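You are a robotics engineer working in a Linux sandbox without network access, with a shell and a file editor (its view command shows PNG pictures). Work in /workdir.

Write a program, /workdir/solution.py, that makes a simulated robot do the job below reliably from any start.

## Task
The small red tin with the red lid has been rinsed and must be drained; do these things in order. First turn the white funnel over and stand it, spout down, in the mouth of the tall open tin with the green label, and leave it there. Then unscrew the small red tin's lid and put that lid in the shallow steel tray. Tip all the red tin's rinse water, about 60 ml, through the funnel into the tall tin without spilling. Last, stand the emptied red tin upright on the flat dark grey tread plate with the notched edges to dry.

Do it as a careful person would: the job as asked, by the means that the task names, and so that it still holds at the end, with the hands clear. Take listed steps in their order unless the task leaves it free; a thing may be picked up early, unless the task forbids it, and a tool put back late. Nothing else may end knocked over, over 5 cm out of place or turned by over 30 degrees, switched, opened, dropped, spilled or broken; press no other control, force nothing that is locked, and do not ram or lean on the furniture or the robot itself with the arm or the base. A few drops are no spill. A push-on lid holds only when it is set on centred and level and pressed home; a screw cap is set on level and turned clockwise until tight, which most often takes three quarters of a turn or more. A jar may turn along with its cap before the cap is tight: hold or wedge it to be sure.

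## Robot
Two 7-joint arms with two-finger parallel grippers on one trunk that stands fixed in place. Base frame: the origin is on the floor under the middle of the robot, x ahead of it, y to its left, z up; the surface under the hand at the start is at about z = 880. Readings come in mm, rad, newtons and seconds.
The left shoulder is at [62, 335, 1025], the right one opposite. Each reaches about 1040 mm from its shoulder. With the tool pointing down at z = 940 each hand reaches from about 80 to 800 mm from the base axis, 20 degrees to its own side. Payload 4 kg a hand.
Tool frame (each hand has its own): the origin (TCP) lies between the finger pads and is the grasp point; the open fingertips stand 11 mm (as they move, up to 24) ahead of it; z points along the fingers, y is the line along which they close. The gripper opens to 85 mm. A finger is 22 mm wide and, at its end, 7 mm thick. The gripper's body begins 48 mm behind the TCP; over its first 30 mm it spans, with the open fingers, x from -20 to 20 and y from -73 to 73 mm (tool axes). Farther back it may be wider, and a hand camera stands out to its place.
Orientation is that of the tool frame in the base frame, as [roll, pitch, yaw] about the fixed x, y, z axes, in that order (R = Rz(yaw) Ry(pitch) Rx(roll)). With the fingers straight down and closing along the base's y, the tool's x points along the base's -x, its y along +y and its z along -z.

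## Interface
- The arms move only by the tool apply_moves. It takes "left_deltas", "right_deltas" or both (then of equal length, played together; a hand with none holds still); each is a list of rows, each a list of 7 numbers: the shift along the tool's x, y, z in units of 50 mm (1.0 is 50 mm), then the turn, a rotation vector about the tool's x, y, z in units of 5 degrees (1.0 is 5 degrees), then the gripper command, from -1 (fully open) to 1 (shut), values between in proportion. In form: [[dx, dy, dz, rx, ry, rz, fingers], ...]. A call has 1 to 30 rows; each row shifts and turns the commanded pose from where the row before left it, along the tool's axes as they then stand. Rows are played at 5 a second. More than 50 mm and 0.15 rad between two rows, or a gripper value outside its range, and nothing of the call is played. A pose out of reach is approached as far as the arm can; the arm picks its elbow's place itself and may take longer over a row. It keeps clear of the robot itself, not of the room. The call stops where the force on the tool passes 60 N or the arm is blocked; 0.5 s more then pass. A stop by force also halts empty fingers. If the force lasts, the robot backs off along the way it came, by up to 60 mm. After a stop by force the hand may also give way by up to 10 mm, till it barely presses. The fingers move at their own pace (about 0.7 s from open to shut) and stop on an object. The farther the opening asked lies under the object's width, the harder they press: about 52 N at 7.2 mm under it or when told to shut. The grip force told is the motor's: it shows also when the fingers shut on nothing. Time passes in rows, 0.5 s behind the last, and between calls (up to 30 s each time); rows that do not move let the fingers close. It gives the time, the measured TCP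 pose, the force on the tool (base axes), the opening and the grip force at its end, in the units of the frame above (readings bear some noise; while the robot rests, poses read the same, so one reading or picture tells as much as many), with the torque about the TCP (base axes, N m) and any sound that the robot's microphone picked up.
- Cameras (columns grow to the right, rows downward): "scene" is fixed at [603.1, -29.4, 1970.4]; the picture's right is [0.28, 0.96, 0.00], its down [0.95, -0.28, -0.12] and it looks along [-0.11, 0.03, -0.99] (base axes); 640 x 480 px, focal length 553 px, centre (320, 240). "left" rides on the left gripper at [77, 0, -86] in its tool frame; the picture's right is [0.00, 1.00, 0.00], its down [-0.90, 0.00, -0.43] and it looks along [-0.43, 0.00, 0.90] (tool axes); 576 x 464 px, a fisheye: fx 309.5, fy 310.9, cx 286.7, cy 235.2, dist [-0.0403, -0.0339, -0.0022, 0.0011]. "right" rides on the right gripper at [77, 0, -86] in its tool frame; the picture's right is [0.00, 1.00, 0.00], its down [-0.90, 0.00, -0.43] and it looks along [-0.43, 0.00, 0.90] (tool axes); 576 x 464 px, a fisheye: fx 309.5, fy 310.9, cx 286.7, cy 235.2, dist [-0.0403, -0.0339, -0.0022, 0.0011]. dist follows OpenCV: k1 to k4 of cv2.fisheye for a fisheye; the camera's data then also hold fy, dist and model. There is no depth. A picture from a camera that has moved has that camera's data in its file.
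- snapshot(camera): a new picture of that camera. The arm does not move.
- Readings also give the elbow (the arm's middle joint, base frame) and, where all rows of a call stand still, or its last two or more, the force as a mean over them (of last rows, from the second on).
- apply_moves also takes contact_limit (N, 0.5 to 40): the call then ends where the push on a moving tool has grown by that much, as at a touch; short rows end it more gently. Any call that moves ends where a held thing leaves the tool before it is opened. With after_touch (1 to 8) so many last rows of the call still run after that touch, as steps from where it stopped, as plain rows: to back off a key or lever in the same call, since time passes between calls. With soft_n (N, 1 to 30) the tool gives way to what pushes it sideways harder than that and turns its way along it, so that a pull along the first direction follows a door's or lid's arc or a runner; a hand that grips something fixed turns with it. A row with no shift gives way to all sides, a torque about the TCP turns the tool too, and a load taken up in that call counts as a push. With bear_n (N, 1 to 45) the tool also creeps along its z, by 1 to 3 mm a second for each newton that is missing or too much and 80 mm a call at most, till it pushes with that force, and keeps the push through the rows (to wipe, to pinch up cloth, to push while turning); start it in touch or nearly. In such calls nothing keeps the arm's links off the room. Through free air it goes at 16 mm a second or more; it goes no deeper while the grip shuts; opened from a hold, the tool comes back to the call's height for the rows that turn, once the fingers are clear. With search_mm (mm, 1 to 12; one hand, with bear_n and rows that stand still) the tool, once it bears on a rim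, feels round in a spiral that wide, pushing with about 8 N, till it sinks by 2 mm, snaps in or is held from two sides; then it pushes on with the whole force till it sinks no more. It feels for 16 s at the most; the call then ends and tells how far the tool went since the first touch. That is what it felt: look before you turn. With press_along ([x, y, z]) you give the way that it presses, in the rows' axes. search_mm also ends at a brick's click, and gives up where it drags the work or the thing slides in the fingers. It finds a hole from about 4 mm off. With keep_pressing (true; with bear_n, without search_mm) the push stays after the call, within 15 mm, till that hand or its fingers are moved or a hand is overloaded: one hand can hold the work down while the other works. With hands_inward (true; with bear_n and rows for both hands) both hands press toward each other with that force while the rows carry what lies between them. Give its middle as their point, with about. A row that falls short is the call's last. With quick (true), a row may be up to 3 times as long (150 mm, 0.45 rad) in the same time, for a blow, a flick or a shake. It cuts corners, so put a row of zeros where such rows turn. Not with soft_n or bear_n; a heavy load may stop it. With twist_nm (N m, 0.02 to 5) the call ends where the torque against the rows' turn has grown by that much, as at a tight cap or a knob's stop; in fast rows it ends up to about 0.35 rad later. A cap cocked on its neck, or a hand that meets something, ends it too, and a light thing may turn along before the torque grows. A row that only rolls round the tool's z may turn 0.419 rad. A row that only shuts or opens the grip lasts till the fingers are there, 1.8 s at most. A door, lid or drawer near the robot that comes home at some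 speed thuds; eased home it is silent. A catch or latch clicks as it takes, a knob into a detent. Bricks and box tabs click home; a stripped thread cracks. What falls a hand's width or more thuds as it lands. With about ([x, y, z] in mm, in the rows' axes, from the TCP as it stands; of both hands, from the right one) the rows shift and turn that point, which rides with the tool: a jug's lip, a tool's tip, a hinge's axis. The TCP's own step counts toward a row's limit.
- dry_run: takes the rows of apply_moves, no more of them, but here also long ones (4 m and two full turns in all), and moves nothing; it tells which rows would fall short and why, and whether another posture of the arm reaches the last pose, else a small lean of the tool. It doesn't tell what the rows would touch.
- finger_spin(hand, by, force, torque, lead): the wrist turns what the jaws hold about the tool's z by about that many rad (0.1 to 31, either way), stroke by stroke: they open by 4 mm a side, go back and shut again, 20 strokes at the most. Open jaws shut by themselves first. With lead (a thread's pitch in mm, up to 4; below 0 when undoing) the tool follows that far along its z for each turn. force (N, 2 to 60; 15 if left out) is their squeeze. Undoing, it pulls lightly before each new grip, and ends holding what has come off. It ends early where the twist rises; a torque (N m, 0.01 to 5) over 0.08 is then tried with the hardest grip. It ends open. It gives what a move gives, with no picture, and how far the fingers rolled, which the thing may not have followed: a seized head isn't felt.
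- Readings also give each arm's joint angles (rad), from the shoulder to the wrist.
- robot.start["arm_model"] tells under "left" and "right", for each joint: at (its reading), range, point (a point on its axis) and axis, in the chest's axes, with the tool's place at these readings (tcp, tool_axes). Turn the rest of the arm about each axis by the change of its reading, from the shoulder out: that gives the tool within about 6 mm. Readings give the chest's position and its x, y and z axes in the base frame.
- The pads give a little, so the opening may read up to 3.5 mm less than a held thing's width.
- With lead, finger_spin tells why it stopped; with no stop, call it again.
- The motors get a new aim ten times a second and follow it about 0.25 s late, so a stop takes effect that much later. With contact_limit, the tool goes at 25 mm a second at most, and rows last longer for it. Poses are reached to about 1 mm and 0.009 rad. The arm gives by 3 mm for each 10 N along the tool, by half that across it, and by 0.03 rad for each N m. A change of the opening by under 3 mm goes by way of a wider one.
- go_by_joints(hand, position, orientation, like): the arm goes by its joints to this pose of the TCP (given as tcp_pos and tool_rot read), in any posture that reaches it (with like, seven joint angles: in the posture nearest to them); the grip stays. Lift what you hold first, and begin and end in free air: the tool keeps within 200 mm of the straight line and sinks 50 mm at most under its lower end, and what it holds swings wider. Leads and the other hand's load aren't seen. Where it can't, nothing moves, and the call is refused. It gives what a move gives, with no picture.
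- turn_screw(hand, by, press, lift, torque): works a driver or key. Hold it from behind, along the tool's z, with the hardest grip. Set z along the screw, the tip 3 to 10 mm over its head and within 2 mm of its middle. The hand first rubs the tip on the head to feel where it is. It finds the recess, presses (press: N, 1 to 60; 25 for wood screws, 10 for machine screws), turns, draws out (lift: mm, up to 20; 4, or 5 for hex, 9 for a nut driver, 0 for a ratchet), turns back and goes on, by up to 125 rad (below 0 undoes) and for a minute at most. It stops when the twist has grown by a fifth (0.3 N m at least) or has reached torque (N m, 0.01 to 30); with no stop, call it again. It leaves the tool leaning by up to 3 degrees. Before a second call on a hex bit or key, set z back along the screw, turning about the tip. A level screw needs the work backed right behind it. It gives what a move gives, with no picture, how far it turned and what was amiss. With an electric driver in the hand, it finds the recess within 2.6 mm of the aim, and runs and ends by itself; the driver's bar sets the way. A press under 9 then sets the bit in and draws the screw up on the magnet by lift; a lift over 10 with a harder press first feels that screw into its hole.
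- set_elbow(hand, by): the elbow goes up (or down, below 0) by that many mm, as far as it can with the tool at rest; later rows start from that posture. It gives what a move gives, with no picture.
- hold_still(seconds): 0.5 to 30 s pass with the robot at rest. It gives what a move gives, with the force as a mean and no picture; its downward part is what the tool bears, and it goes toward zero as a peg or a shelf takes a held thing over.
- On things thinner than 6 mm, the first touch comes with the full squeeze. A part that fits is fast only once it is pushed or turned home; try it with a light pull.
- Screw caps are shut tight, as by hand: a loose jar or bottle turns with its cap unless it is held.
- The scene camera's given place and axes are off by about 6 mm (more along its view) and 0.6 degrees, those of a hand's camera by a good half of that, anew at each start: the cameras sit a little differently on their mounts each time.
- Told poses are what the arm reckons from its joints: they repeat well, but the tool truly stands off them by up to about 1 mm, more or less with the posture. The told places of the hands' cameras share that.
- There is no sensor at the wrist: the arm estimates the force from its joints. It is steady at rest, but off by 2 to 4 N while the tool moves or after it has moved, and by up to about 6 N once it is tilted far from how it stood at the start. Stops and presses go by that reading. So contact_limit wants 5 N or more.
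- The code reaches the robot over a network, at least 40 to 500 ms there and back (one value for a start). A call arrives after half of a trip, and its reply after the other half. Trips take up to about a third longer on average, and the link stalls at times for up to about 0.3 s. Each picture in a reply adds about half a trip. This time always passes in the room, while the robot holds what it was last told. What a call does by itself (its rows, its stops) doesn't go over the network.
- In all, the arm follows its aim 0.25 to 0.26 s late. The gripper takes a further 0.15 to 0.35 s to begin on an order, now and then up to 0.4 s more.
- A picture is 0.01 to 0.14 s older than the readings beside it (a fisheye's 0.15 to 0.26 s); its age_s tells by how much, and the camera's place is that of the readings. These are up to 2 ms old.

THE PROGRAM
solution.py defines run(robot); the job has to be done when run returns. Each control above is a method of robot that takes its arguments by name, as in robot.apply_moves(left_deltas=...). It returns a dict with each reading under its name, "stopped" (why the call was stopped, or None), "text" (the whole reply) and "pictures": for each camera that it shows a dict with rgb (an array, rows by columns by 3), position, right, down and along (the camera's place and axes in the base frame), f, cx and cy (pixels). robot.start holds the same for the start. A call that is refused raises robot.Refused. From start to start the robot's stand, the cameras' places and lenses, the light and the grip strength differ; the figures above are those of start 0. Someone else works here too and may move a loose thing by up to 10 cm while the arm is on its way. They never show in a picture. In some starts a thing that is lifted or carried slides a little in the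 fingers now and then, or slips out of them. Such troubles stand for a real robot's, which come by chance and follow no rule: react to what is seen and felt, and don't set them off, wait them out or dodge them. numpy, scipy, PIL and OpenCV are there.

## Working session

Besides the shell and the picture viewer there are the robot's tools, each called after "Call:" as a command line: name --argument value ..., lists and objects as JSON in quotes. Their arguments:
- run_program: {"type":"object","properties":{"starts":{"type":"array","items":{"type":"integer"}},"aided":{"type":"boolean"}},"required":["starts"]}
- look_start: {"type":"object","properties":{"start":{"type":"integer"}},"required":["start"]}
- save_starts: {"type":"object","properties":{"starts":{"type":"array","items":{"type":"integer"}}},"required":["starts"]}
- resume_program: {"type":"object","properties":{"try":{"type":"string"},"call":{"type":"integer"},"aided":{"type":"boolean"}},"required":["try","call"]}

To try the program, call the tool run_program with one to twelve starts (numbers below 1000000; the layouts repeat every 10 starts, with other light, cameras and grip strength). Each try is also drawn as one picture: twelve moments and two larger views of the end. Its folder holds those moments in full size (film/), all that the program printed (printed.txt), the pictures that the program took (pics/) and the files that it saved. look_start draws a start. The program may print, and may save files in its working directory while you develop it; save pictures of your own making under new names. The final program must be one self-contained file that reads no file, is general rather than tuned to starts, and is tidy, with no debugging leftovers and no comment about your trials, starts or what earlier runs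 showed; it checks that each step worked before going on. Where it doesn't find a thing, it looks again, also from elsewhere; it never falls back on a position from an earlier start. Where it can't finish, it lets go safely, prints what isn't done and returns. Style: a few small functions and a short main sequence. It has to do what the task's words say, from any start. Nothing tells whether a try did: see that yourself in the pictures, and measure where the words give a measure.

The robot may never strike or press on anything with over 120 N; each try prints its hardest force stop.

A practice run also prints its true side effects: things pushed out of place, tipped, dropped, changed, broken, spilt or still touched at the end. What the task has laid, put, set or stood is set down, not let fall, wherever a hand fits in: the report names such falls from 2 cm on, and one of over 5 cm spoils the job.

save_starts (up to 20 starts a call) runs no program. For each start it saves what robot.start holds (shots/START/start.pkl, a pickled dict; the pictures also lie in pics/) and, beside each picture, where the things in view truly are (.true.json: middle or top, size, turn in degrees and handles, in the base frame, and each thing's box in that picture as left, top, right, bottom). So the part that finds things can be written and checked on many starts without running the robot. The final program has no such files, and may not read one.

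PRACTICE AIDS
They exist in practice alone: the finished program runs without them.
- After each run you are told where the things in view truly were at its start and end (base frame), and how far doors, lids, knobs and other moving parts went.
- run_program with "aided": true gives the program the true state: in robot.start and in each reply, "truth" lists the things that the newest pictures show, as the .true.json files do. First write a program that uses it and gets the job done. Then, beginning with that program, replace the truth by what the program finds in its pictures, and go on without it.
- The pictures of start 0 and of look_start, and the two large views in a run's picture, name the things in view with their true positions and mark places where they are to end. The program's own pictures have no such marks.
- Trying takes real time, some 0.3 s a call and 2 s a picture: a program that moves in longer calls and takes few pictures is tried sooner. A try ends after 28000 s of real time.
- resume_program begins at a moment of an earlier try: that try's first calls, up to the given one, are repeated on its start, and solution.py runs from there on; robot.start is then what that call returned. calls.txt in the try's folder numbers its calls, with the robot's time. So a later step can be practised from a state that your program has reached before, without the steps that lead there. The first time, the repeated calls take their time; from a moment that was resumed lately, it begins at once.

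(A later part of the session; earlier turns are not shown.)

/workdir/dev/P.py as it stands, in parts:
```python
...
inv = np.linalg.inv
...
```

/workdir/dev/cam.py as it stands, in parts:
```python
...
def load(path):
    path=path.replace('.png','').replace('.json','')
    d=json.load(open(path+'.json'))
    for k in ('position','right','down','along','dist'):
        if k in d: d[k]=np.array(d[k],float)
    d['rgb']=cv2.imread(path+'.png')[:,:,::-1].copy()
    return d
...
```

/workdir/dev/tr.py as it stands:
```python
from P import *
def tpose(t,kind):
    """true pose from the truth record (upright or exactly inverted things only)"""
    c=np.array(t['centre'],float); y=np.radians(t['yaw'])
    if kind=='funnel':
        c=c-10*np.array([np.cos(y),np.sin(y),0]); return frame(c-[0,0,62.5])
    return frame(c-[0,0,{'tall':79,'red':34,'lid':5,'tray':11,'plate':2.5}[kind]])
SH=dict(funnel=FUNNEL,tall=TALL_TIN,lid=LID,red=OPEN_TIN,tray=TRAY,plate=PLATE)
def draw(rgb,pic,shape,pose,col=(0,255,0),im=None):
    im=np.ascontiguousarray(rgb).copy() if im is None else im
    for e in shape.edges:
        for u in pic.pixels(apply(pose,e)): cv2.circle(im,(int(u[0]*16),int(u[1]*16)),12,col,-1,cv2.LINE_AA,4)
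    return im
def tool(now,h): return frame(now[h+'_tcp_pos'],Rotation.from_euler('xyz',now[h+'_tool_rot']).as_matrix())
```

View /workdir/dev/m.png

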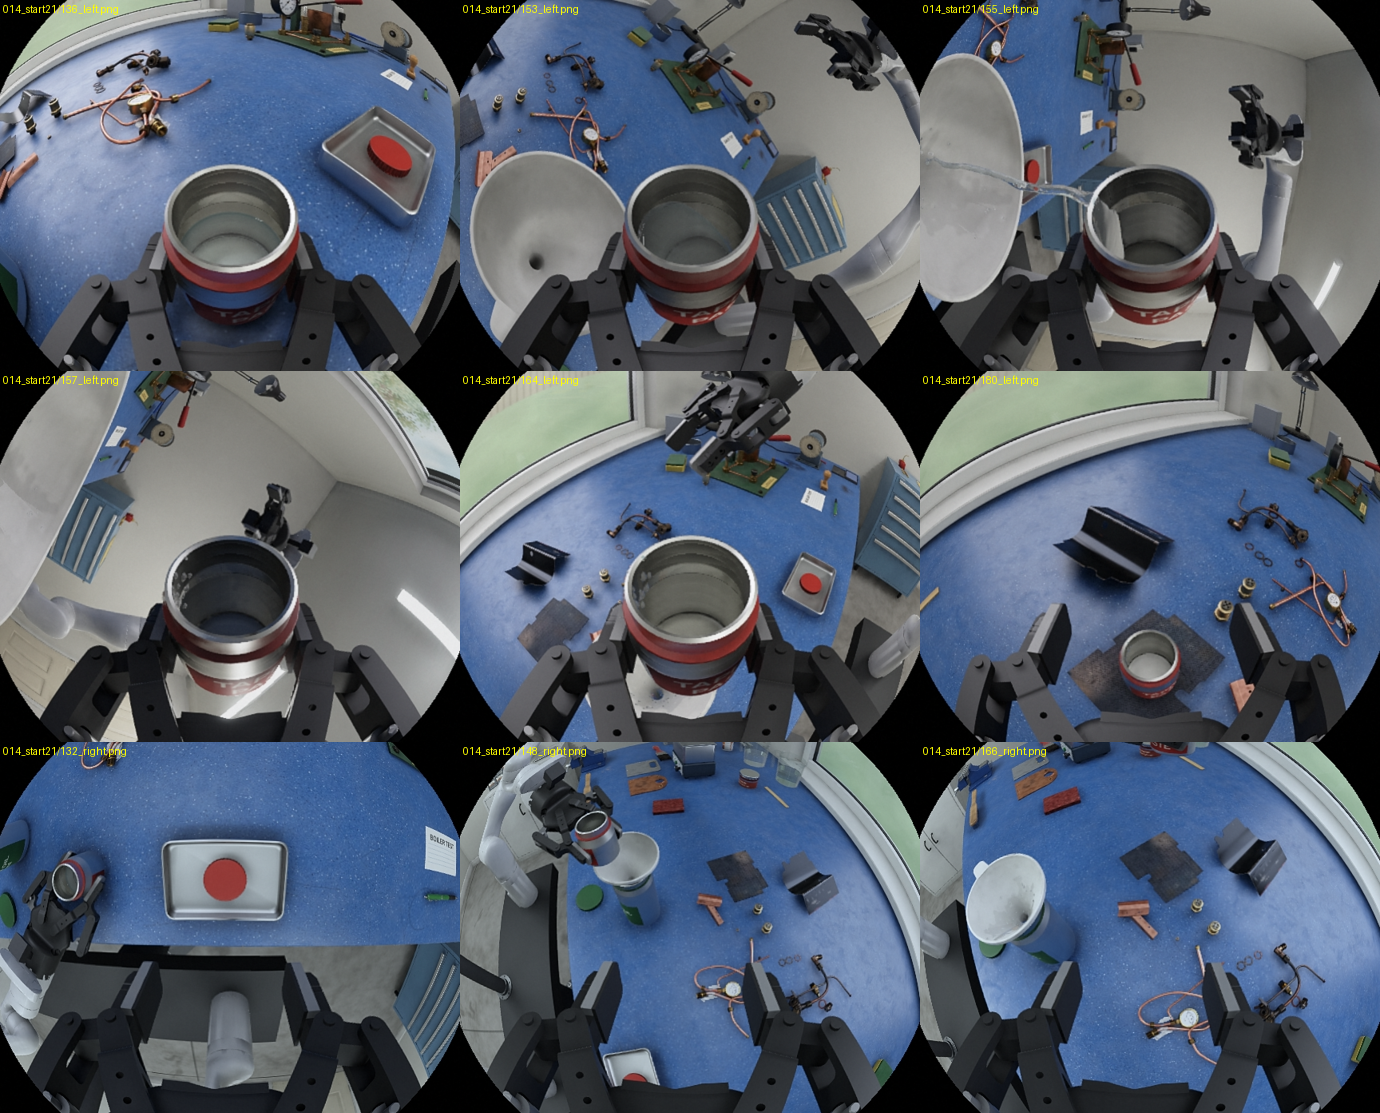

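```bash
cd /workdir/runs; for d in 007_* 008_* 009_* 010_* 011_*; do echo "$d: $(tail -n 1 $d/printed.txt | cut -c1-120)"; done; cat 009_start10/printed.txt | cut -c1-200 | head -12;  cat 011_start10/printed.txt | cut -c1-200 | head -14; cat 011_start3/printed.txt | cut -c1-200 | head -14
```

```text
007_start1:  done
007_start2:  done
007_start3:  done
007_start4:  done
007_start5:  done
007_start6:  done
008_start10:  tin lost over funnel
008_start11:  refused it found no way there; nothing moved
008_start12:  done
008_start13:  done
008_start14:  done
008_start7:  done
008_start8:  done
008_start9:  done
009_start10: 166.4 1060.4 46.1 43.8 [469.0, -130.0, 1024.0] 25  []
010_start5: 186.7 1059.6 54.0 46.3 [475.0, -184.0, 1036.0] 5  []
011_start10: 
011_start3: 
154.6 926.1 53.6 43.8 [466.0, -127.0, 927.0] 3  []
155.8 940.4 53.6 43.4 [466.0, -128.0, 941.0] 3  []
157.3 955.3 46.4 8.2 [470.0, -130.0, 920.0] 26  []
158.7 970.9 46.1 43.6 [469.0, -130.0, 935.0] 25  []
159.9 985.6 46.1 43.6 [469.0, -130.0, 950.0] 25  []
161.2 1001.2 46.1 43.8 [470.0, -130.0, 965.0] 25  []
162.4 1015.3 46.1 44.6 [468.0, -130.0, 979.0] 25  []
163.8 1032.0 46.1 43.9 [469.0, -130.0, 996.0] 25  []
165.0 1045.4 46.1 43.4 [469.0, -130.0, 1009.0] 25  []
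166.4 1060.4 46.1 43.8 [469.0, -130.0, 1024.0] 25  []
```

Call:
run_program --starts '[10,3,11]' --aided true

```text
start 10: the program ran to its end; ended at 248 s after 143 calls; force stops 0; side effects: none; picture: runs/015_start10/film.png
truly, at the start (base frame, mm): funnel middle [500.0, 240.0, 942.0], turned -90.0 degrees; steam oil tin middle [550.0, 50.0, 959.0], turned -90.0 degrees; tapping paste tin middle [470.0, -130.0, 914.0], turned -90.0 degrees; tread plate middle [801.0, 93.0, 883.0], turned -90.0 degrees; lid middle [470.0, -130.0, 946.0], turned -90.0 degrees; lid middle [420.0, 130.0, 885.0], turned -90.0 degrees; steel parts tray middle [450.0, -320.0, 891.0], turned -90.0 degrees
truly, at the end (base frame, mm): funnel middle [544.0, 60.0, 1019.0], turned 110.0 degrees; steam oil tin middle [550.0, 50.0, 959.0], turned -90.0 degrees; tapping paste tin middle [803.0, 94.0, 918.0], turned -96.0 degrees; tread plate middle [801.0, 93.0, 883.0], turned -90.0 degrees; union nut on the gauge pipe middle [633.0, -156.0, 886.0], turned -89.0 degrees; pressure gauge middle [702.0, -167.0, 890.0], turned -89.0 degrees; thick copper pipe middle [694.0, -145.0, 887.0], turned -90.0 degrees; union nut on the bent pipe middle [675.0, -214.0, 885.0], turned -90.0 degrees; thin copper pipe middle [720.0, -151.0, 882.0], turned -90.0 degrees; bent copper pipe middle [710.0, -233.0, 887.0], turned -90.0 degrees; valve adjuster middle [806.0, -20.0, 909.0], turned to 0.0 degrees (shut -180.0, open 180.0); valve adjuster middle [808.0, -70.0, 909.0], turned to -0.0 degrees (shut -180.0, open 180.0); copper channel middle [707.0, -3.0, 884.0], turned -90.0 degrees; copper washer middle [778.0, -202.0, 881.0], turned -90.0 degrees; safety valve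 middle [806.0, -20.0, 894.0], turned -90.0 degrees; safety valve middle [808.0, -70.0, 894.0], turned -90.0 degrees
truly, parts that move: valve adjuster turns from -180 (shut) to 180 (open) degrees: 0 at the start, 0 to 0 on the way, -0 at the end; valve adjuster turns from -180 (shut) to 180 (open) degrees: 0 at the start, 0 to 0 on the way, 0 at the end; valve adjuster turns from -180 (shut) to 180 (open) degrees: -0 at the start, -0 to -0 on the way, -0 at the end
Done.

start 3: the program ran to its end; ended at 299 s after 164 calls; force stops 0; side effects: none; picture: runs/015_start3/film.png
truly, at the start (base frame, mm): funnel middle [500.0, 240.0, 942.0], turned -90.0 degrees; steam oil tin middle [550.0, 50.0, 959.0], turned -90.0 degrees; tapping paste tin middle [470.0, -130.0, 914.0], turned -90.0 degrees; tread plate middle [801.0, 93.0, 883.0], turned -90.0 degrees; lid middle [470.0, -130.0, 946.0], turned -90.0 degrees; lid middle [420.0, 130.0, 885.0], turned -90.0 degrees; steel parts tray middle [450.0, -320.0, 891.0], turned -90.0 degrees
truly, at the end (base frame, mm): funnel middle [545.0, 60.0, 1019.0], turned 115.0 degrees; steam oil tin middle [550.0, 50.0, 959.0], turned -90.0 degrees; tapping paste tin middle [807.0, 96.0, 918.0], turned -87.0 degrees; tread plate middle [801.0, 93.0, 883.0], turned -90.0 degrees; union nut on the gauge pipe middle [633.0, -156.0, 886.0], turned -89.0 degrees; pressure gauge middle [702.0, -167.0, 890.0], turned -89.0 degrees; thick copper pipe middle [694.0, -145.0, 887.0], turned -90.0 degrees; union nut on the bent pipe middle [675.0, -214.0, 885.0], turned -90.0 degrees; thin copper pipe middle [720.0, -151.0, 882.0], turned -90.0 degrees; bent copper pipe middle [710.0, -233.0, 887.0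], turned -90.0 degrees; valve adjuster middle [806.0, -20.0, 909.0], turned to 0.0 degrees (shut -180.0, open 180.0); valve adjuster middle [808.0, -70.0, 909.0], turned to -0.0 degrees (shut -180.0, open 180.0); copper channel middle [707.0, -3.0, 884.0], turned -90.0 degrees; copper washer middle [778.0, -202.0, 881.0], turned -90.0 degrees; safety valve middle [806.0, -20.0, 894.0], turned -90.0 degrees; safety valve middle [808.0, -70.0, 894.0], turned -90.0 degrees
truly, parts that move: valve lever turns from 0 (shut) to 60 (open) degrees: -0 at the start, -0 to -0 on the way, -0 at the end; valve adjuster turns from -180 (shut) to 180 (open) degrees: 0 at the start, 0 to 0 on the way, 0 at the end; valve adjuster turns from -180 (shut) to 180 (open) degrees: 0 at the start, 0 to 0 on the way, 0 at the end; valve adjuster turns from -180 (shut) to 180 (open) degrees: -0 at the start, -0 to -0 on the way, -0 at the end
Trouble: the red tin has slid too far in the fingers
Done.

start 11: the program ran to its end; ended at 576 s after 293 calls; force stops 0; side effects: tapping paste tipped; spilled 60 ml or g; steam oil was pushed out of place; tapping paste was dropped, not set down; something was spilt; picture: runs/015_start11/film.png
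truly, at the start (base frame, mm): funnel middle [450.0, 240.0, 942.0], turned -90.0 degrees; steam oil tin middle [500.0, 50.0, 959.0], turned -90.0 degrees; tapping paste tin middle [420.0, -130.0, 914.0], turned -90.0 degrees; tread plate middle [751.0, 93.0, 883.0], turned -90.0 degrees; lid middle [420.0, -130.0, 946.0], turned -90.0 degrees; lid middle [370.0, 130.0, 885.0], turned -90.0 degrees; steel parts tray middle [400.0, -320.0, 891.0], turned -90.0 degrees
truly, at the end (base frame, mm): funnel middle [515.0, -90.0, 1019.0], turned -156.0 degrees; steam oil tin middle [522.0, -83.0, 959.0], turned -37.0 degrees; tread plate middle [751.0, 93.0, 883.0], turned -90.0 degrees; lid middle [399.0, -319.0, 889.0], turned -129.0 degrees; steel parts tray middle [400.0, -320.0, 891.0], turned -90.0 degrees; union nut on the bent pipe middle [625.0, -214.0, 885.0], turned -90.0 degrees; union nut on the gauge pipe middle [583.0, -156.0, 886.0], turned -89.0 degrees; bent copper pipe middle [660.0, -233.0, 887.0], turned -90.0 degrees; pressure gauge middle [652.0, -167.0, 890.0], turned -89.0 degrees; thick copper pipe middle [644.0, -145.0, 887.0], turned -90.0 degrees; thin copper pipe middle [670.0, -151.0, 882.0], turned -90.0 degrees
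truly, parts that move: timer dial turns from 0 (shut) to 120 (open) degrees: 0 at the start, 0 to 0 on the way, 0 at the end; valve lever turns from 0 (shut) to 60 (open) degrees: -0 at the start, -0 to -0 on the way, -0 at the end; valve adjuster turns from -180 (shut) to 180 (open) degrees: 0 at the start, 0 to 0 on the way, -0 at the end; valve adjuster turns from -180 (shut) to 180 (open) degrees: 0 at the start, 0 to 0 on the way, 0 at the end; valve adjuster turns from -180 (shut) to 180 (open) degrees: -0 at the start, -0 to -0 on the way, -0 at the end; pump lever turns from 0 (shut) to 30 (open) degrees: -0 at the start, -0 to -0 on the way, -0 at the end
Trouble: the left hand was stopped: stopped in row 8 (left hand): the held thing left the tool; the commanded pose is now the measured one
Trouble: the left hand fell short of its aim
Trouble: the left hand fell short of its aim
Trouble: the left hand fell short of its aim
Not done: tip the rinse water through the funnel; stand the red tin on the tread plate
```

View /workdir/runs/015_start11/film.png

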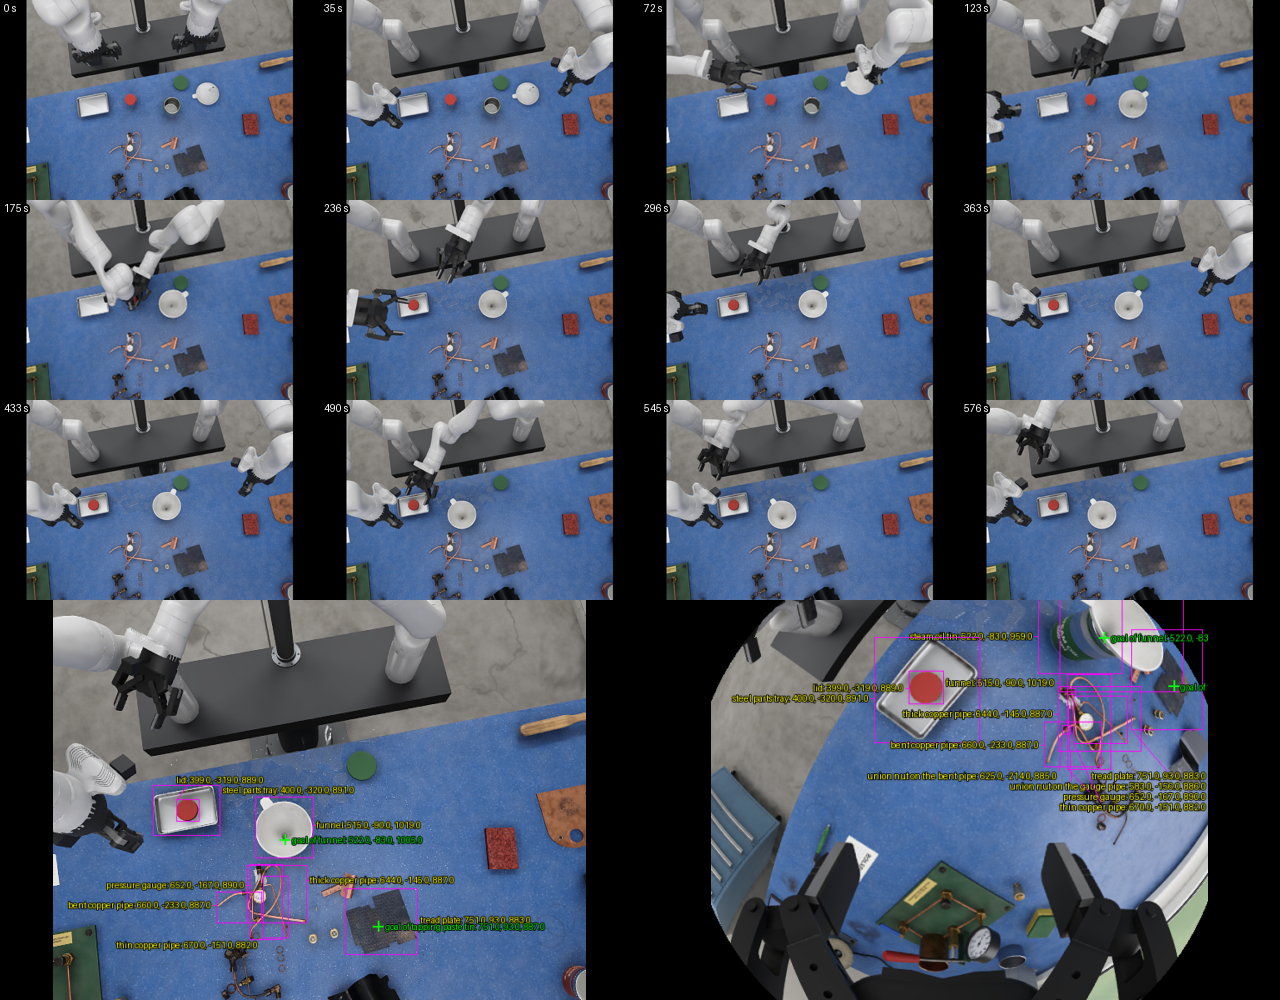

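```bash
cd /workdir/dev; python stats.py 015_ | head -3; python show.py 015_start11 c 100 175 | cut -c1-210; echo; python show.py 015_start3 c 102 135 | cut -c1-200
```

```text
015_start10 
015_start11 refused@stand_funnel/pass_funnel/travel/go; stop@move:stopped in row 8 (left hand): the held thing left ; moved OPEN_TIN 201; moved OPEN_TIN 98; moved OPEN_TIN 211; moved OPEN_TIN 229; moved OPEN_TIN 201; moved OPEN_TIN 218; moved OPEN_TIN 23; moved OPEN_TIN 83; moved OPEN_TIN 231; moved OPEN_TIN 122; moved OPEN_TIN 141; moved OPEN_TIN 178; moved OPEN_TIN 121; moved OPEN_TIN 22; moved OPEN_TIN 82; moved OPEN_TIN 62; refused@drain_tin/fetch_tin/hold_tin/close_in/find/pictures/tour/travel/go; moved OPEN_TIN 61; moved OPEN_TIN 138; moved OPEN_TIN 177; moved OPEN_TIN 123; moved OPEN_TIN 55; moved OPEN_TIN 52; moved OPEN_TIN 50; moved OPEN_TIN 85; moved OPEN_TIN 139; moved OPEN_TIN 177; moved OPEN_TIN 124; moved OPEN_TIN 56; moved OPEN_TIN 53; moved OPEN_TIN 60; moved OPEN_TIN 91; moved OPEN_TIN 139; moved OPEN_TIN 177; moved OPEN_TIN 122; moved OPEN_TIN 56; moved OPEN_TIN 81; moved OPEN_TIN 80; moved OPEN_TIN 161; moved OPEN_TIN 23; moved OPEN_TIN 244; moved OPEN_TIN 232; moved OPEN_TIN 145; moved OPEN_TIN 18; moved OPEN_TIN 81; moved OPEN_TIN 95; moved OPEN_TIN 9; moved OPEN_TIN 9; moved OPEN_TIN 90; moved OPEN_TIN 125
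015_start3 slid l-OPEN@lift_ 13mm 3deg; stop@let_go:stopped in row 10 (left hand): the force on the to; slid l-OPEN@lift_ 14mm 3deg; moved OPEN_TIN 407
   100 open_tin/lay_lid/close_in/spot right TRAY 0.73 [400, -319, 880] tilt 0 err [-0.0, 1.0, 0.0]
101 open_tin/lay_lid/close_in/move/touches 198.3  L [416, -126, 911] 53.6 R [400, -318, 1072] 52.4
   102 open_tin/lay_lid/close_in/spot right TRAY 0.71 [399, -320, 880] tilt 0 err [-1.0, 0.0, 0.0]
103 open_tin/lay_lid/close_in/move/touches 203.8  L [416, -126, 911] 53.6 R [398, -320, 972] 52.4
   104 open_tin/lay_lid/close_in/spot right TRAY 0.51 [399, -319, 880] tilt 0 err [-1.0, 1.0, 0.0]
105 open_tin/lay_lid/set_down/move/touches 206.3  L [416, -126, 911] 53.6 R [399, -320, 921] 52.4
106 open_tin/lay_lid/set_down/touches 209.2 stopped in row 11 (right hand): the force on the tool change L [416, -126, 911] 53.6 R [400, -319, 904] 52.4
107 open_tin/lay_lid/set_down/release/fingers 210.6  L [416, -126, 911] 53.6 R [400, -319, 904] 64.8
108 open_tin/lay_lid/rise/move/touches 212.3  L [416, -126, 911] 53.6 R [398, -320, 1100] 64.8
   109 open_tin/spot right LOOSE_LID 0.77 [400, -319, 882] tilt 0 err [1.0, -0.0, -2.0]
110 drain_tin/rise/move/touches 214.4  L [416, -126, 911] 53.6 R [398, -321, 1210] 64.8
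111 drain_tin/move/touches 217.6  L [416, -126, 911] 53.6 R [533, -220, 1270] 64.8
   112 n_tin/lift_tin/firm_tin_grip/tin_grip/in_hand left OPEN_TIN 0.73 [420, -128, 880] tilt 1 err [1.0, 1.0, -0.0]
113 drain_tin/lift_tin/rise/move/touches 220.3  L [416, -126, 945] 53.6 R [533, -220, 1270] 64.8
   114 n_tin/lift_tin/firm_tin_grip/tin_grip/in_hand left OPEN_TIN 0.75 [420, -128, 914] tilt 0 err [1.0, 1.0, 0.0]
115 drain_tin/lift_tin/rise/move/touches 223.4  L [416, -126, 990] 53.6 R [533, -220, 1270] 64.8
   116 n_tin/lift_tin/firm_tin_grip/tin_grip/in_hand left OPEN_TIN 0.75 [420, -128, 959] tilt 0 err [1.0, 1.0, -0.0]
117 drain_tin/lift_tin/rise/move/touches 226.2 stopped in row 8 (left hand): the held thing left the tool;  L [416, -128, 1078] 0.0 R [532, -220, 1270] 64.8
118 let_go/release/fingers 227.8  L [417, -127, 1077] 0.0 R [533, -220, 1270] 85.2
119 let_go/touches 230.0  L [417, -127, 1077] 0.0 R [526, -246, 1292] 85.2
120 let_go/release/fingers 231.6  L [417, -127, 1077] 32.0 R [526, -246, 1292] 85.2
121 let_go/touches 233.7  L [391, -106, 1089] 32.0 R [526, -246, 1292] 85.2
122 let_go/rise/move/touches 235.4  L [392, -106, 1210] 32.0 R [526, -246, 1292] 85.2
   123 drain_tin/fetch_tin/find scene OPEN_TIN 0.44 [428, -256, 880] tilt 0 err [-189.0, -248.0, 886.0]
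   124 drain_tin/fetch_tin/find left OPEN_TIN 0.29 [547, -148, 880] tilt 0 err [-70.0, -140.0, 886.0]
   125 drain_tin/fetch_tin/find right OPEN_TIN 0.34 [349, -115, 880] tilt 0 err [-268.0, -107.0, 886.0]
126 in_tin/fetch_tin/find/pictures/tour/travel/go 244.5  L [539, 330, 1210] 32.0 R [526, -246, 1292] 85.2
127 tin/fetch_tin/find/pictures/tour/move/touches 245.5  L [541, 330, 1210] 32.0 R [526, -246, 1292] 85.2
   128 drain_tin/fetch_tin/find left OPEN_TIN 0.59 [331, -211, 880] tilt 0 err [-286.0, -203.0, 886.0]
129 tin/fetch_tin/find/pictures/tour/move/touches 249.6  L [519, 220, 1210] 32.0 R [526, -246, 1292] 85.2
   130 drain_tin/fetch_tin/find left OPEN_TIN 0.36 [314, -1, 880] tilt 0 err [-303.0, 7.0, 886.0]
131 tin/fetch_tin/find/pictures/tour/move/touches 252.6  L [480, 341, 1140] 32.0 R [526, -246, 1292] 85.2
   132 drain_tin/fetch_tin/find left OPEN_TIN 0.46 [543, 5, 880] tilt 0 err [-74.0, 13.0, 886.0]
   133 drain_tin/fetch_tin/find scene OPEN_TIN 0.44 [428, -256, 880] tilt 0 err [-189.0, -248.0, 886.0]
134 in_tin/fetch_tin/find/pictures/tour/travel/go 259.4  L [480, 340, 1140] 32.0 R [540, -330, 1210] 85.2
135 tin/fetch_tin/find/pictures/tour/move/touches 260.3  L [480, 340, 1140] 32.0 R [540, -330, 1210] 85.2
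   136 drain_tin/fetch_tin/find right OPEN_TIN 0.43 [350, -55, 880] tilt 0 err [-267.0, -47.0, 886.0]
137 tin/fetch_tin/find/pictures/tour/move/touches 264.4  L [480, 340, 1140] 32.0 R [520, -220, 1211] 85.2
   138 drain_tin/fetch_tin/find right OPEN_TIN 0.38 [439, -254, 880] tilt 0 err [-178.0, -246.0, 886.0]
139 tin/fetch_tin/find/pictures/tour/move/touches 267.2  L [480, 340, 1140] 32.0 R [479, -340, 1139] 85.2
   140 drain_tin/fetch_tin/find right OPEN_TIN 0.32 [426, -273, 880] tilt 0 err [-191.0, -265.0, 886.0]
   141 drain_tin/fetch_tin/find scene OPEN_TIN 0.43 [427, -257, 880] tilt 0 err [-190.0, -249.0, 886.0]
142 n/fetch_tin/hold_tin/travel/rise/move/touches 270.1  L [480, 340, 1141] 32.0 R [479, -340, 1211] 85.2
143 drain_tin/fetch_tin/hold_tin/travel/go 277.1  L [480, 340, 1140] 32.0 R [480, -380, 1210] 85.2
144 n/fetch_tin/hold_tin/travel/rise/move/touches 278.3  L [480, 340, 1210] 32.0 R [480, -380, 1210] 85.2
145 drain_tin/fetch_tin/hold_tin/travel/go 290.9  L [318, -201, 1210] 32.0 R [480, -380, 1210] 85.2
146 drain_tin/fetch_tin/hold_tin/fingers 292.6  L [318, -201, 1210] 85.2 R [480, -380, 1210] 85.2
147 _tin/fetch_tin/hold_tin/close_in/move/touches 295.0  L [319, -201, 999] 85.2 R [480, -380, 1210] 85.2
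   148 drain_tin/fetch_tin/hold_tin/close_in/spot left OPEN_TIN 0.32 [354, -315, 880] tilt 0 err [-263.0, -307.0, 886.0]
   149 drain_tin/fetch_tin/hold_tin/close_in/find scene OPEN_TIN 0.43 [428, -256, 880] tilt 0 err [-189.0, -248.0, 886.0]
   150 drain_tin/fetch_tin/hold_tin/close_in/find left OPEN_TIN 0.32 [355, -316, 880] tilt 0 err [-262.0, -308.0, 886.0]
   151 drain_tin/fetch_tin/hold_tin/close_in/find right OPEN_TIN 0.38 [310, -89, 880] tilt 0 err [-307.0, -81.0, 886.0]
152 n/find/pictures/tour/travel/rise/move/touches 300.7  L [319, -201, 1211] 85.2 R [480, -380, 1210] 85.2
153 old_tin/close_in/find/pictures/tour/travel/go 307.1  L [540, 330, 1210] 85.2 R [480, -380, 1210] 85.2
154 _tin/close_in/find/pictures/tour/move/touches 308.1  L [539, 331, 1210] 85.2 R [480, -380, 1210] 85.2
   155 drain_tin/fetch_tin/hold_tin/close_in/find left OPEN_TIN 0.59 [332, -210, 880] tilt 0 err [-285.0, -202.0, 886.0]
156 _tin/close_in/find/pictures/tour/move/touches 312.2  L [520, 220, 1210] 85.2 R [480, -380, 1210] 85.2
   157 drain_tin/fetch_tin/hold_tin/close_in/find left OPEN_TIN -0.00 [281, -341, 880] tilt 0 err [-336.0, -333.0, 886.0]
158 _tin/close_in/find/pictures/tour/move/touches 315.1  L [480, 341, 1140] 85.2 R [480, -380, 1210] 85.2
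   159 drain_tin/fetch_tin/hold_tin/close_in/find left OPEN_TIN -0.00 [281, -341, 880] tilt 0 err [-336.0, -333.0, 886.0]
   160 drain_tin/fetch_tin/hold_tin/close_in/find scene OPEN_TIN 0.43 [428, -256, 880] tilt 0 err [-189.0, -248.0, 886.0]
161 old_tin/close_in/find/pictures/tour/travel/go 318.4  L [480, 340, 1140] 85.2 R [540, -330, 1209] 85.2
162 _tin/close_in/find/pictures/tour/move/touches 319.4  L [480, 340, 1140] 85.2 R [540, -330, 1211] 85.2
   163 drain_tin/fetch_tin/hold_tin/close_in/find right OPEN_TIN 0.37 [347, -176, 880] tilt 0 err [-270.0, -168.0, 886.0]
164 _tin/close_in/find/pictures/tour/move/touches 323.4  L [480, 340, 1140] 85.2 R [520, -220, 1209] 85.2
   165 drain_tin/fetch_tin/hold_tin/close_in/find right OPEN_TIN 0.38 [438, -255, 880] tilt 0 err [-179.0, -247.0, 886.0]
166 _tin/close_in/find/pictures/tour/move/touches 326.2  L [480, 340, 1140] 85.2 R [480, -340, 1140] 85.2
   167 drain_tin/fetch_tin/hold_tin/close_in/find right OPEN_TIN 0.32 [425, -273, 880] tilt 0 err [-192.0, -265.0, 886.0]
   168 drain_tin/fetch_tin/hold_tin/close_in/find scene OPEN_TIN 0.43 [428, -256, 880] tilt 0 err [-189.0, -248.0, 886.0]
169 _tin/fetch_tin/hold_tin/close_in/move/touches 335.0  L [322, -200, 1002] 85.2 R [480, -340, 1140] 85.2
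   170 drain_tin/fetch_tin/hold_tin/close_in/spot left OPEN_TIN 0.31 [355, -315, 880] tilt 0 err [-262.0, -307.0, 886.0]
   171 drain_tin/fetch_tin/hold_tin/close_in/find scene OPEN_TIN 0.44 [428, -256, 880] tilt 0 err [-189.0, -248.0, 886.0]
   172 drain_tin/fetch_tin/hold_tin/close_in/find left OPEN_TIN 0.31 [355, -316, 880] tilt 0 err [-262.0, -308.0, 886.0]
   173 drain_tin/fetch_tin/hold_tin/close_in/find right OPEN_TIN 0.31 [315, -269, 880] tilt 0 err [-302.0, -261.0, 886.0]
174 n/find/pictures/tour/travel/rise/move/touches 341.1  L [321, -201, 1209] 85.2 R [480, -340, 1140] 85.2
174 drain_tin/fetch_tin/hold_tin/close_in/find/pictures/tour/travel/go go_by_joints was refused: it found no way there; nothing moved
175 old_tin/close_in/find/pictures/tour/travel/go 350.0  L [500, 330, 1300] 85.2 R [480, -340, 1140] 85.2

   102 open_tin/spot right LOOSE_LID 0.77 [454, -321, 882] tilt 0 err [1.0, 0.0, -2.0]
103 drain_tin/rise/move/touches 187.7  L [464, -127, 910] 53.9 R [450, -323, 1210] 63.9
104 drain_tin/move/touches 190.7  L [464, -127, 910] 53.9 R [580, -223, 1269] 63.9
   105 n_tin/lift_tin/firm_tin_grip/tin_grip/in_hand left OPEN_TIN 0.76 [470, -134, 879] tilt 1 err [-1.0, -1.0, -1.0]
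106 drain_tin/lift_tin/rise/move/touches 193.1  L [464, -127, 945] 53.9 R [580, -223, 1269] 63.9
   107 n_tin/lift_tin/firm_tin_grip/tin_grip/in_hand left OPEN_TIN 0.75 [471, -133, 901] tilt 3 err [-2.0, -0.0, -1.0]
108 let_go/release/fingers 194.7  L [464, -127, 944] 53.9 R [580, -223, 1270] 85.2
109 let_go/touches 196.7  L [464, -127, 944] 53.9 R [573, -248, 1292] 85.2
110 let_go/touches 197.8  L [463, -127, 941] 53.9 R [573, -248, 1292] 85.2
111 let_go/touches 200.5 stopped in row 10 (left hand): the force on the tool changed L [464, -126, 927] 53.9 R [573, -248, 1292] 85.2
112 let_go/release/fingers 201.7  L [464, -126, 927] 85.2 R [573, -248, 1292] 85.2
113 let_go/touches 203.7  L [439, -107, 941] 85.2 R [573, -248, 1292] 85.2
114 let_go/rise/move/touches 205.9  L [439, -107, 1210] 85.2 R [573, -248, 1292] 85.2
   115 drain_tin/fetch_tin/find scene OPEN_TIN 0.61 [474, -134, 880] tilt 0 err [4.0, -3.0, 0.0]
116 drain_tin/fetch_tin/hold_tin/travel/go 210.9  L [439, -107, 1210] 85.2 R [480, -380, 1210] 85.2
117 drain_tin/fetch_tin/hold_tin/travel/go 213.6  L [462, -123, 1210] 85.2 R [480, -380, 1210] 85.2
118 drain_tin/fetch_tin/hold_tin/fingers 214.5  L [462, -123, 1210] 85.2 R [480, -380, 1210] 85.2
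119 _tin/fetch_tin/hold_tin/close_in/move/touches 217.5  L [462, -124, 1000] 85.2 R [480, -380, 1210] 85.2
   120 drain_tin/fetch_tin/hold_tin/close_in/spot left OPEN_TIN 0.72 [468, -132, 880] tilt 0 err [-2.0, -1.0, 0.0]
121 _tin/fetch_tin/hold_tin/close_in/move/touches 222.4  L [456, -121, 910] 85.2 R [480, -380, 1210] 85.2
   122 drain_tin/fetch_tin/hold_tin/close_in/spot left OPEN_TIN 0.73 [468, -131, 880] tilt 0 err [-2.0, -0.0, 0.0]
123 drain_tin/fetch_tin/hold_tin/move/touches 224.7  L [463, -128, 909] 85.2 R [480, -380, 1210] 85.2
124 drain_tin/fetch_tin/hold_tin/grasp/fingers 226.8  L [463, -128, 909] 53.9 R [480, -380, 1210] 85.2
125 drain_tin/move/touches 229.8  L [463, -128, 909] 53.9 R [581, -223, 1271] 85.2
   126 n_tin/lift_tin/firm_tin_grip/tin_grip/in_hand left OPEN_TIN 0.76 [468, -133, 879] tilt 1 err [-1.0, -0.0, -1.0]
127 drain_tin/lift_tin/rise/move/touches 232.4  L [462, -127, 945] 53.9 R [580, -224, 1270] 85.2
   128 n_tin/lift_tin/firm_tin_grip/tin_grip/in_hand left OPEN_TIN 0.76 [468, -132, 914] tilt 1 err [-1.0, -0.0, -1.0]
129 drain_tin/lift_tin/rise/move/touches 235.4  L [463, -127, 990] 53.9 R [580, -224, 1270] 85.2
   130 n_tin/lift_tin/firm_tin_grip/tin_grip/in_hand left OPEN_TIN 0.76 [468, -133, 959] tilt 1 err [-1.0, -1.0, -2.0]
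131 drain_tin/lift_tin/rise/move/touches 238.8  L [462, -127, 1170] 53.9 R [581, -224, 1270] 85.2
   132 close_in/route/firm_tin_grip/tin_grip/in_hand left OPEN_TIN 0.77 [468, -133, 1140] tilt 1 err [-1.0, -1.0, -1.0]
133 drain_tin/close_in/move/touches 242.6  L [520, 37, 1174] 53.9 R [581, -224, 1270] 85.2
   134 drain_tin/close_in/spot right SEATED_FUNNEL 0.61 [551, 48, 1082] tilt 0 err [2.0, -3.0, 0.0]
   135 close_in/route/firm_tin_grip/tin_grip/in_hand left OPEN_TIN 0.79 [523, 29, 1144] tilt 0 err [-1.0, -1.0, -1.0]
```

```bash
cd /workdir/dev; python - <<'E'
import pickle,glob,numpy as np
for d in sorted(glob.glob('../runs/00[78]_*')):
    recs,ev,res=pickle.load(open(d+'/log.pkl','rb'))
    out=[];last=None
    for n,name,t,tr,now,stop,snd in ev:
        if 'red' not in tr or not 30<now['left_opening']<60 and not stop: continue
        from tr import tool,inv
        T=tool(now,'left'); c=(inv(T)@np.r_[tr['red'][0],1])[:3]
        if np.linalg.norm(c)>70: continue
        if last is not None and np.linalg.norm(c-last)>3.5 and name=='apply_moves': out.append('n%d t%.0f z%.0f d%s op%.0f F%.0f tilt%d'%(n,t,now['left_tcp_pos'][2],(c-last).round().astype(int).tolist(),now['left_opening'],now['left_grasp_force'],tr['red'][2]))
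        last=c
    print(d[8:],res[:12],out[1:])
E
for d in 009_start10 010_start5 011_start10 011_start3; do echo $d; grep -v '^$' ../runs/$d/printed.txt | cut -c1-150 | head -11; head -c 300 ../runs/$d/calls.txt | head -3; done; cat e8.py
```

```text
007_start1 done []
007_start2 done []
007_start3 done []
007_start4 done []
007_start5 done []
007_start6 done []
008_start10 tin lost ove []
008_start11 refused it f []
008_start12 done []
008_start13 done []
008_start14 done []
008_start7 done []
008_start8 done ['n97 t182 z1134 d[0, 0, -10] op54 F44 tilt8', 'n100 t187 z996 d[-1, 0, -5] op54 F43 tilt10']
008_start9 done []
009_start10
154.6 926.1 53.6 43.8 [466.0, -127.0, 927.0] 3  []
155.8 940.4 53.6 43.4 [466.0, -128.0, 941.0] 3  []
157.3 955.3 46.4 8.2 [470.0, -130.0, 920.0] 26  []
158.7 970.9 46.1 43.6 [469.0, -130.0, 935.0] 25  []
159.9 985.6 46.1 43.6 [469.0, -130.0, 950.0] 25  []
161.2 1001.2 46.1 43.8 [470.0, -130.0, 965.0] 25  []
162.4 1015.3 46.1 44.6 [468.0, -130.0, 979.0] 25  []
163.8 1032.0 46.1 43.9 [469.0, -130.0, 996.0] 25  []
165.0 1045.4 46.1 43.4 [469.0, -130.0, 1009.0] 25  []
166.4 1060.4 46.1 43.8 [469.0, -130.0, 1024.0] 25  []
1 4.1 s go_by_joints
2 5.3 s apply_moves
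3 5.4 s snapshot
010_start5
172.9 925.3 54.0 46.2 [471.0, -180.0, 929.0] 1  []
174.4 939.5 54.0 46.9 [474.0, -184.0, 916.0] 5  []
176.0 954.9 54.0 46.1 [476.0, -185.0, 931.0] 5  []
177.7 970.1 54.0 46.3 [475.0, -184.0, 947.0] 5  []
179.1 985.2 54.0 46.0 [475.0, -185.0, 962.0] 5  []
180.5 999.2 54.0 46.0 [476.0, -184.0, 976.0] 5  []
182.2 1015.6 54.0 46.5 [474.0, -184.0, 992.0] 5  []
183.6 1029.4 54.0 46.0 [476.0, -184.0, 1006.0] 5  []
185.2 1045.0 54.0 46.1 [475.0, -184.0, 1021.0] 5  []
186.7 1059.6 54.0 46.3 [475.0, -184.0, 1036.0] 5  []
1 4.5 s go_by_joints
2 6.1 s apply_moves
3 6.4 s snapshot
011_start10
1 0.1 s snapshot
2 2.1 s apply_moves
3 2.1 s snapshot
011_start3
1 0.1 s snapshot
2 2.8 s apply_moves
3 2.9 s snapshot
import pickle, warnings
warnings.simplefilter('ignore')
def run(robot):
    g=Rig(robot); recs=[]
    def shot(h,tag):
        p=dict(g.look(h)); p['png']=cv2.imencode('.png',p.pop('rgb')[:,:,::-1])[1]
        recs.append(dict(tag=tag,cam=h,pic=p,now={k:v for k,v in g.now.items() if k.startswith(('left_','right_'))}))
    for h,s in (('left',1),('right',-1)):
        shot(h,'start')
        for x,y,z,hd in [(450,280,1150,180),(450,280,1070,180),(450,280,1150,180),(520,280,1150,-90),(520,280,1070,-90),(520,280,1150,-90),(580,280,1150,0),(580,280,1070,0),(580,280,1150,0),(520,280,1150,-90),(450,280,1150,180)]:
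            H=-90+(hd+90)*1 if hd!=180 else -180
            p,R=g.pose(h)
            g.move(h,[x,s*y,z],attitude(H if s>0 else H,90)); shot(h,'%d_%d'%(z,hd))
        g.call('hold_still',seconds=2); shot(h,'held')
        g.move(h,[350,s*300,1250])
    pickle.dump((recs,robot.start.get('truth')),open('log.pkl','wb'))
```

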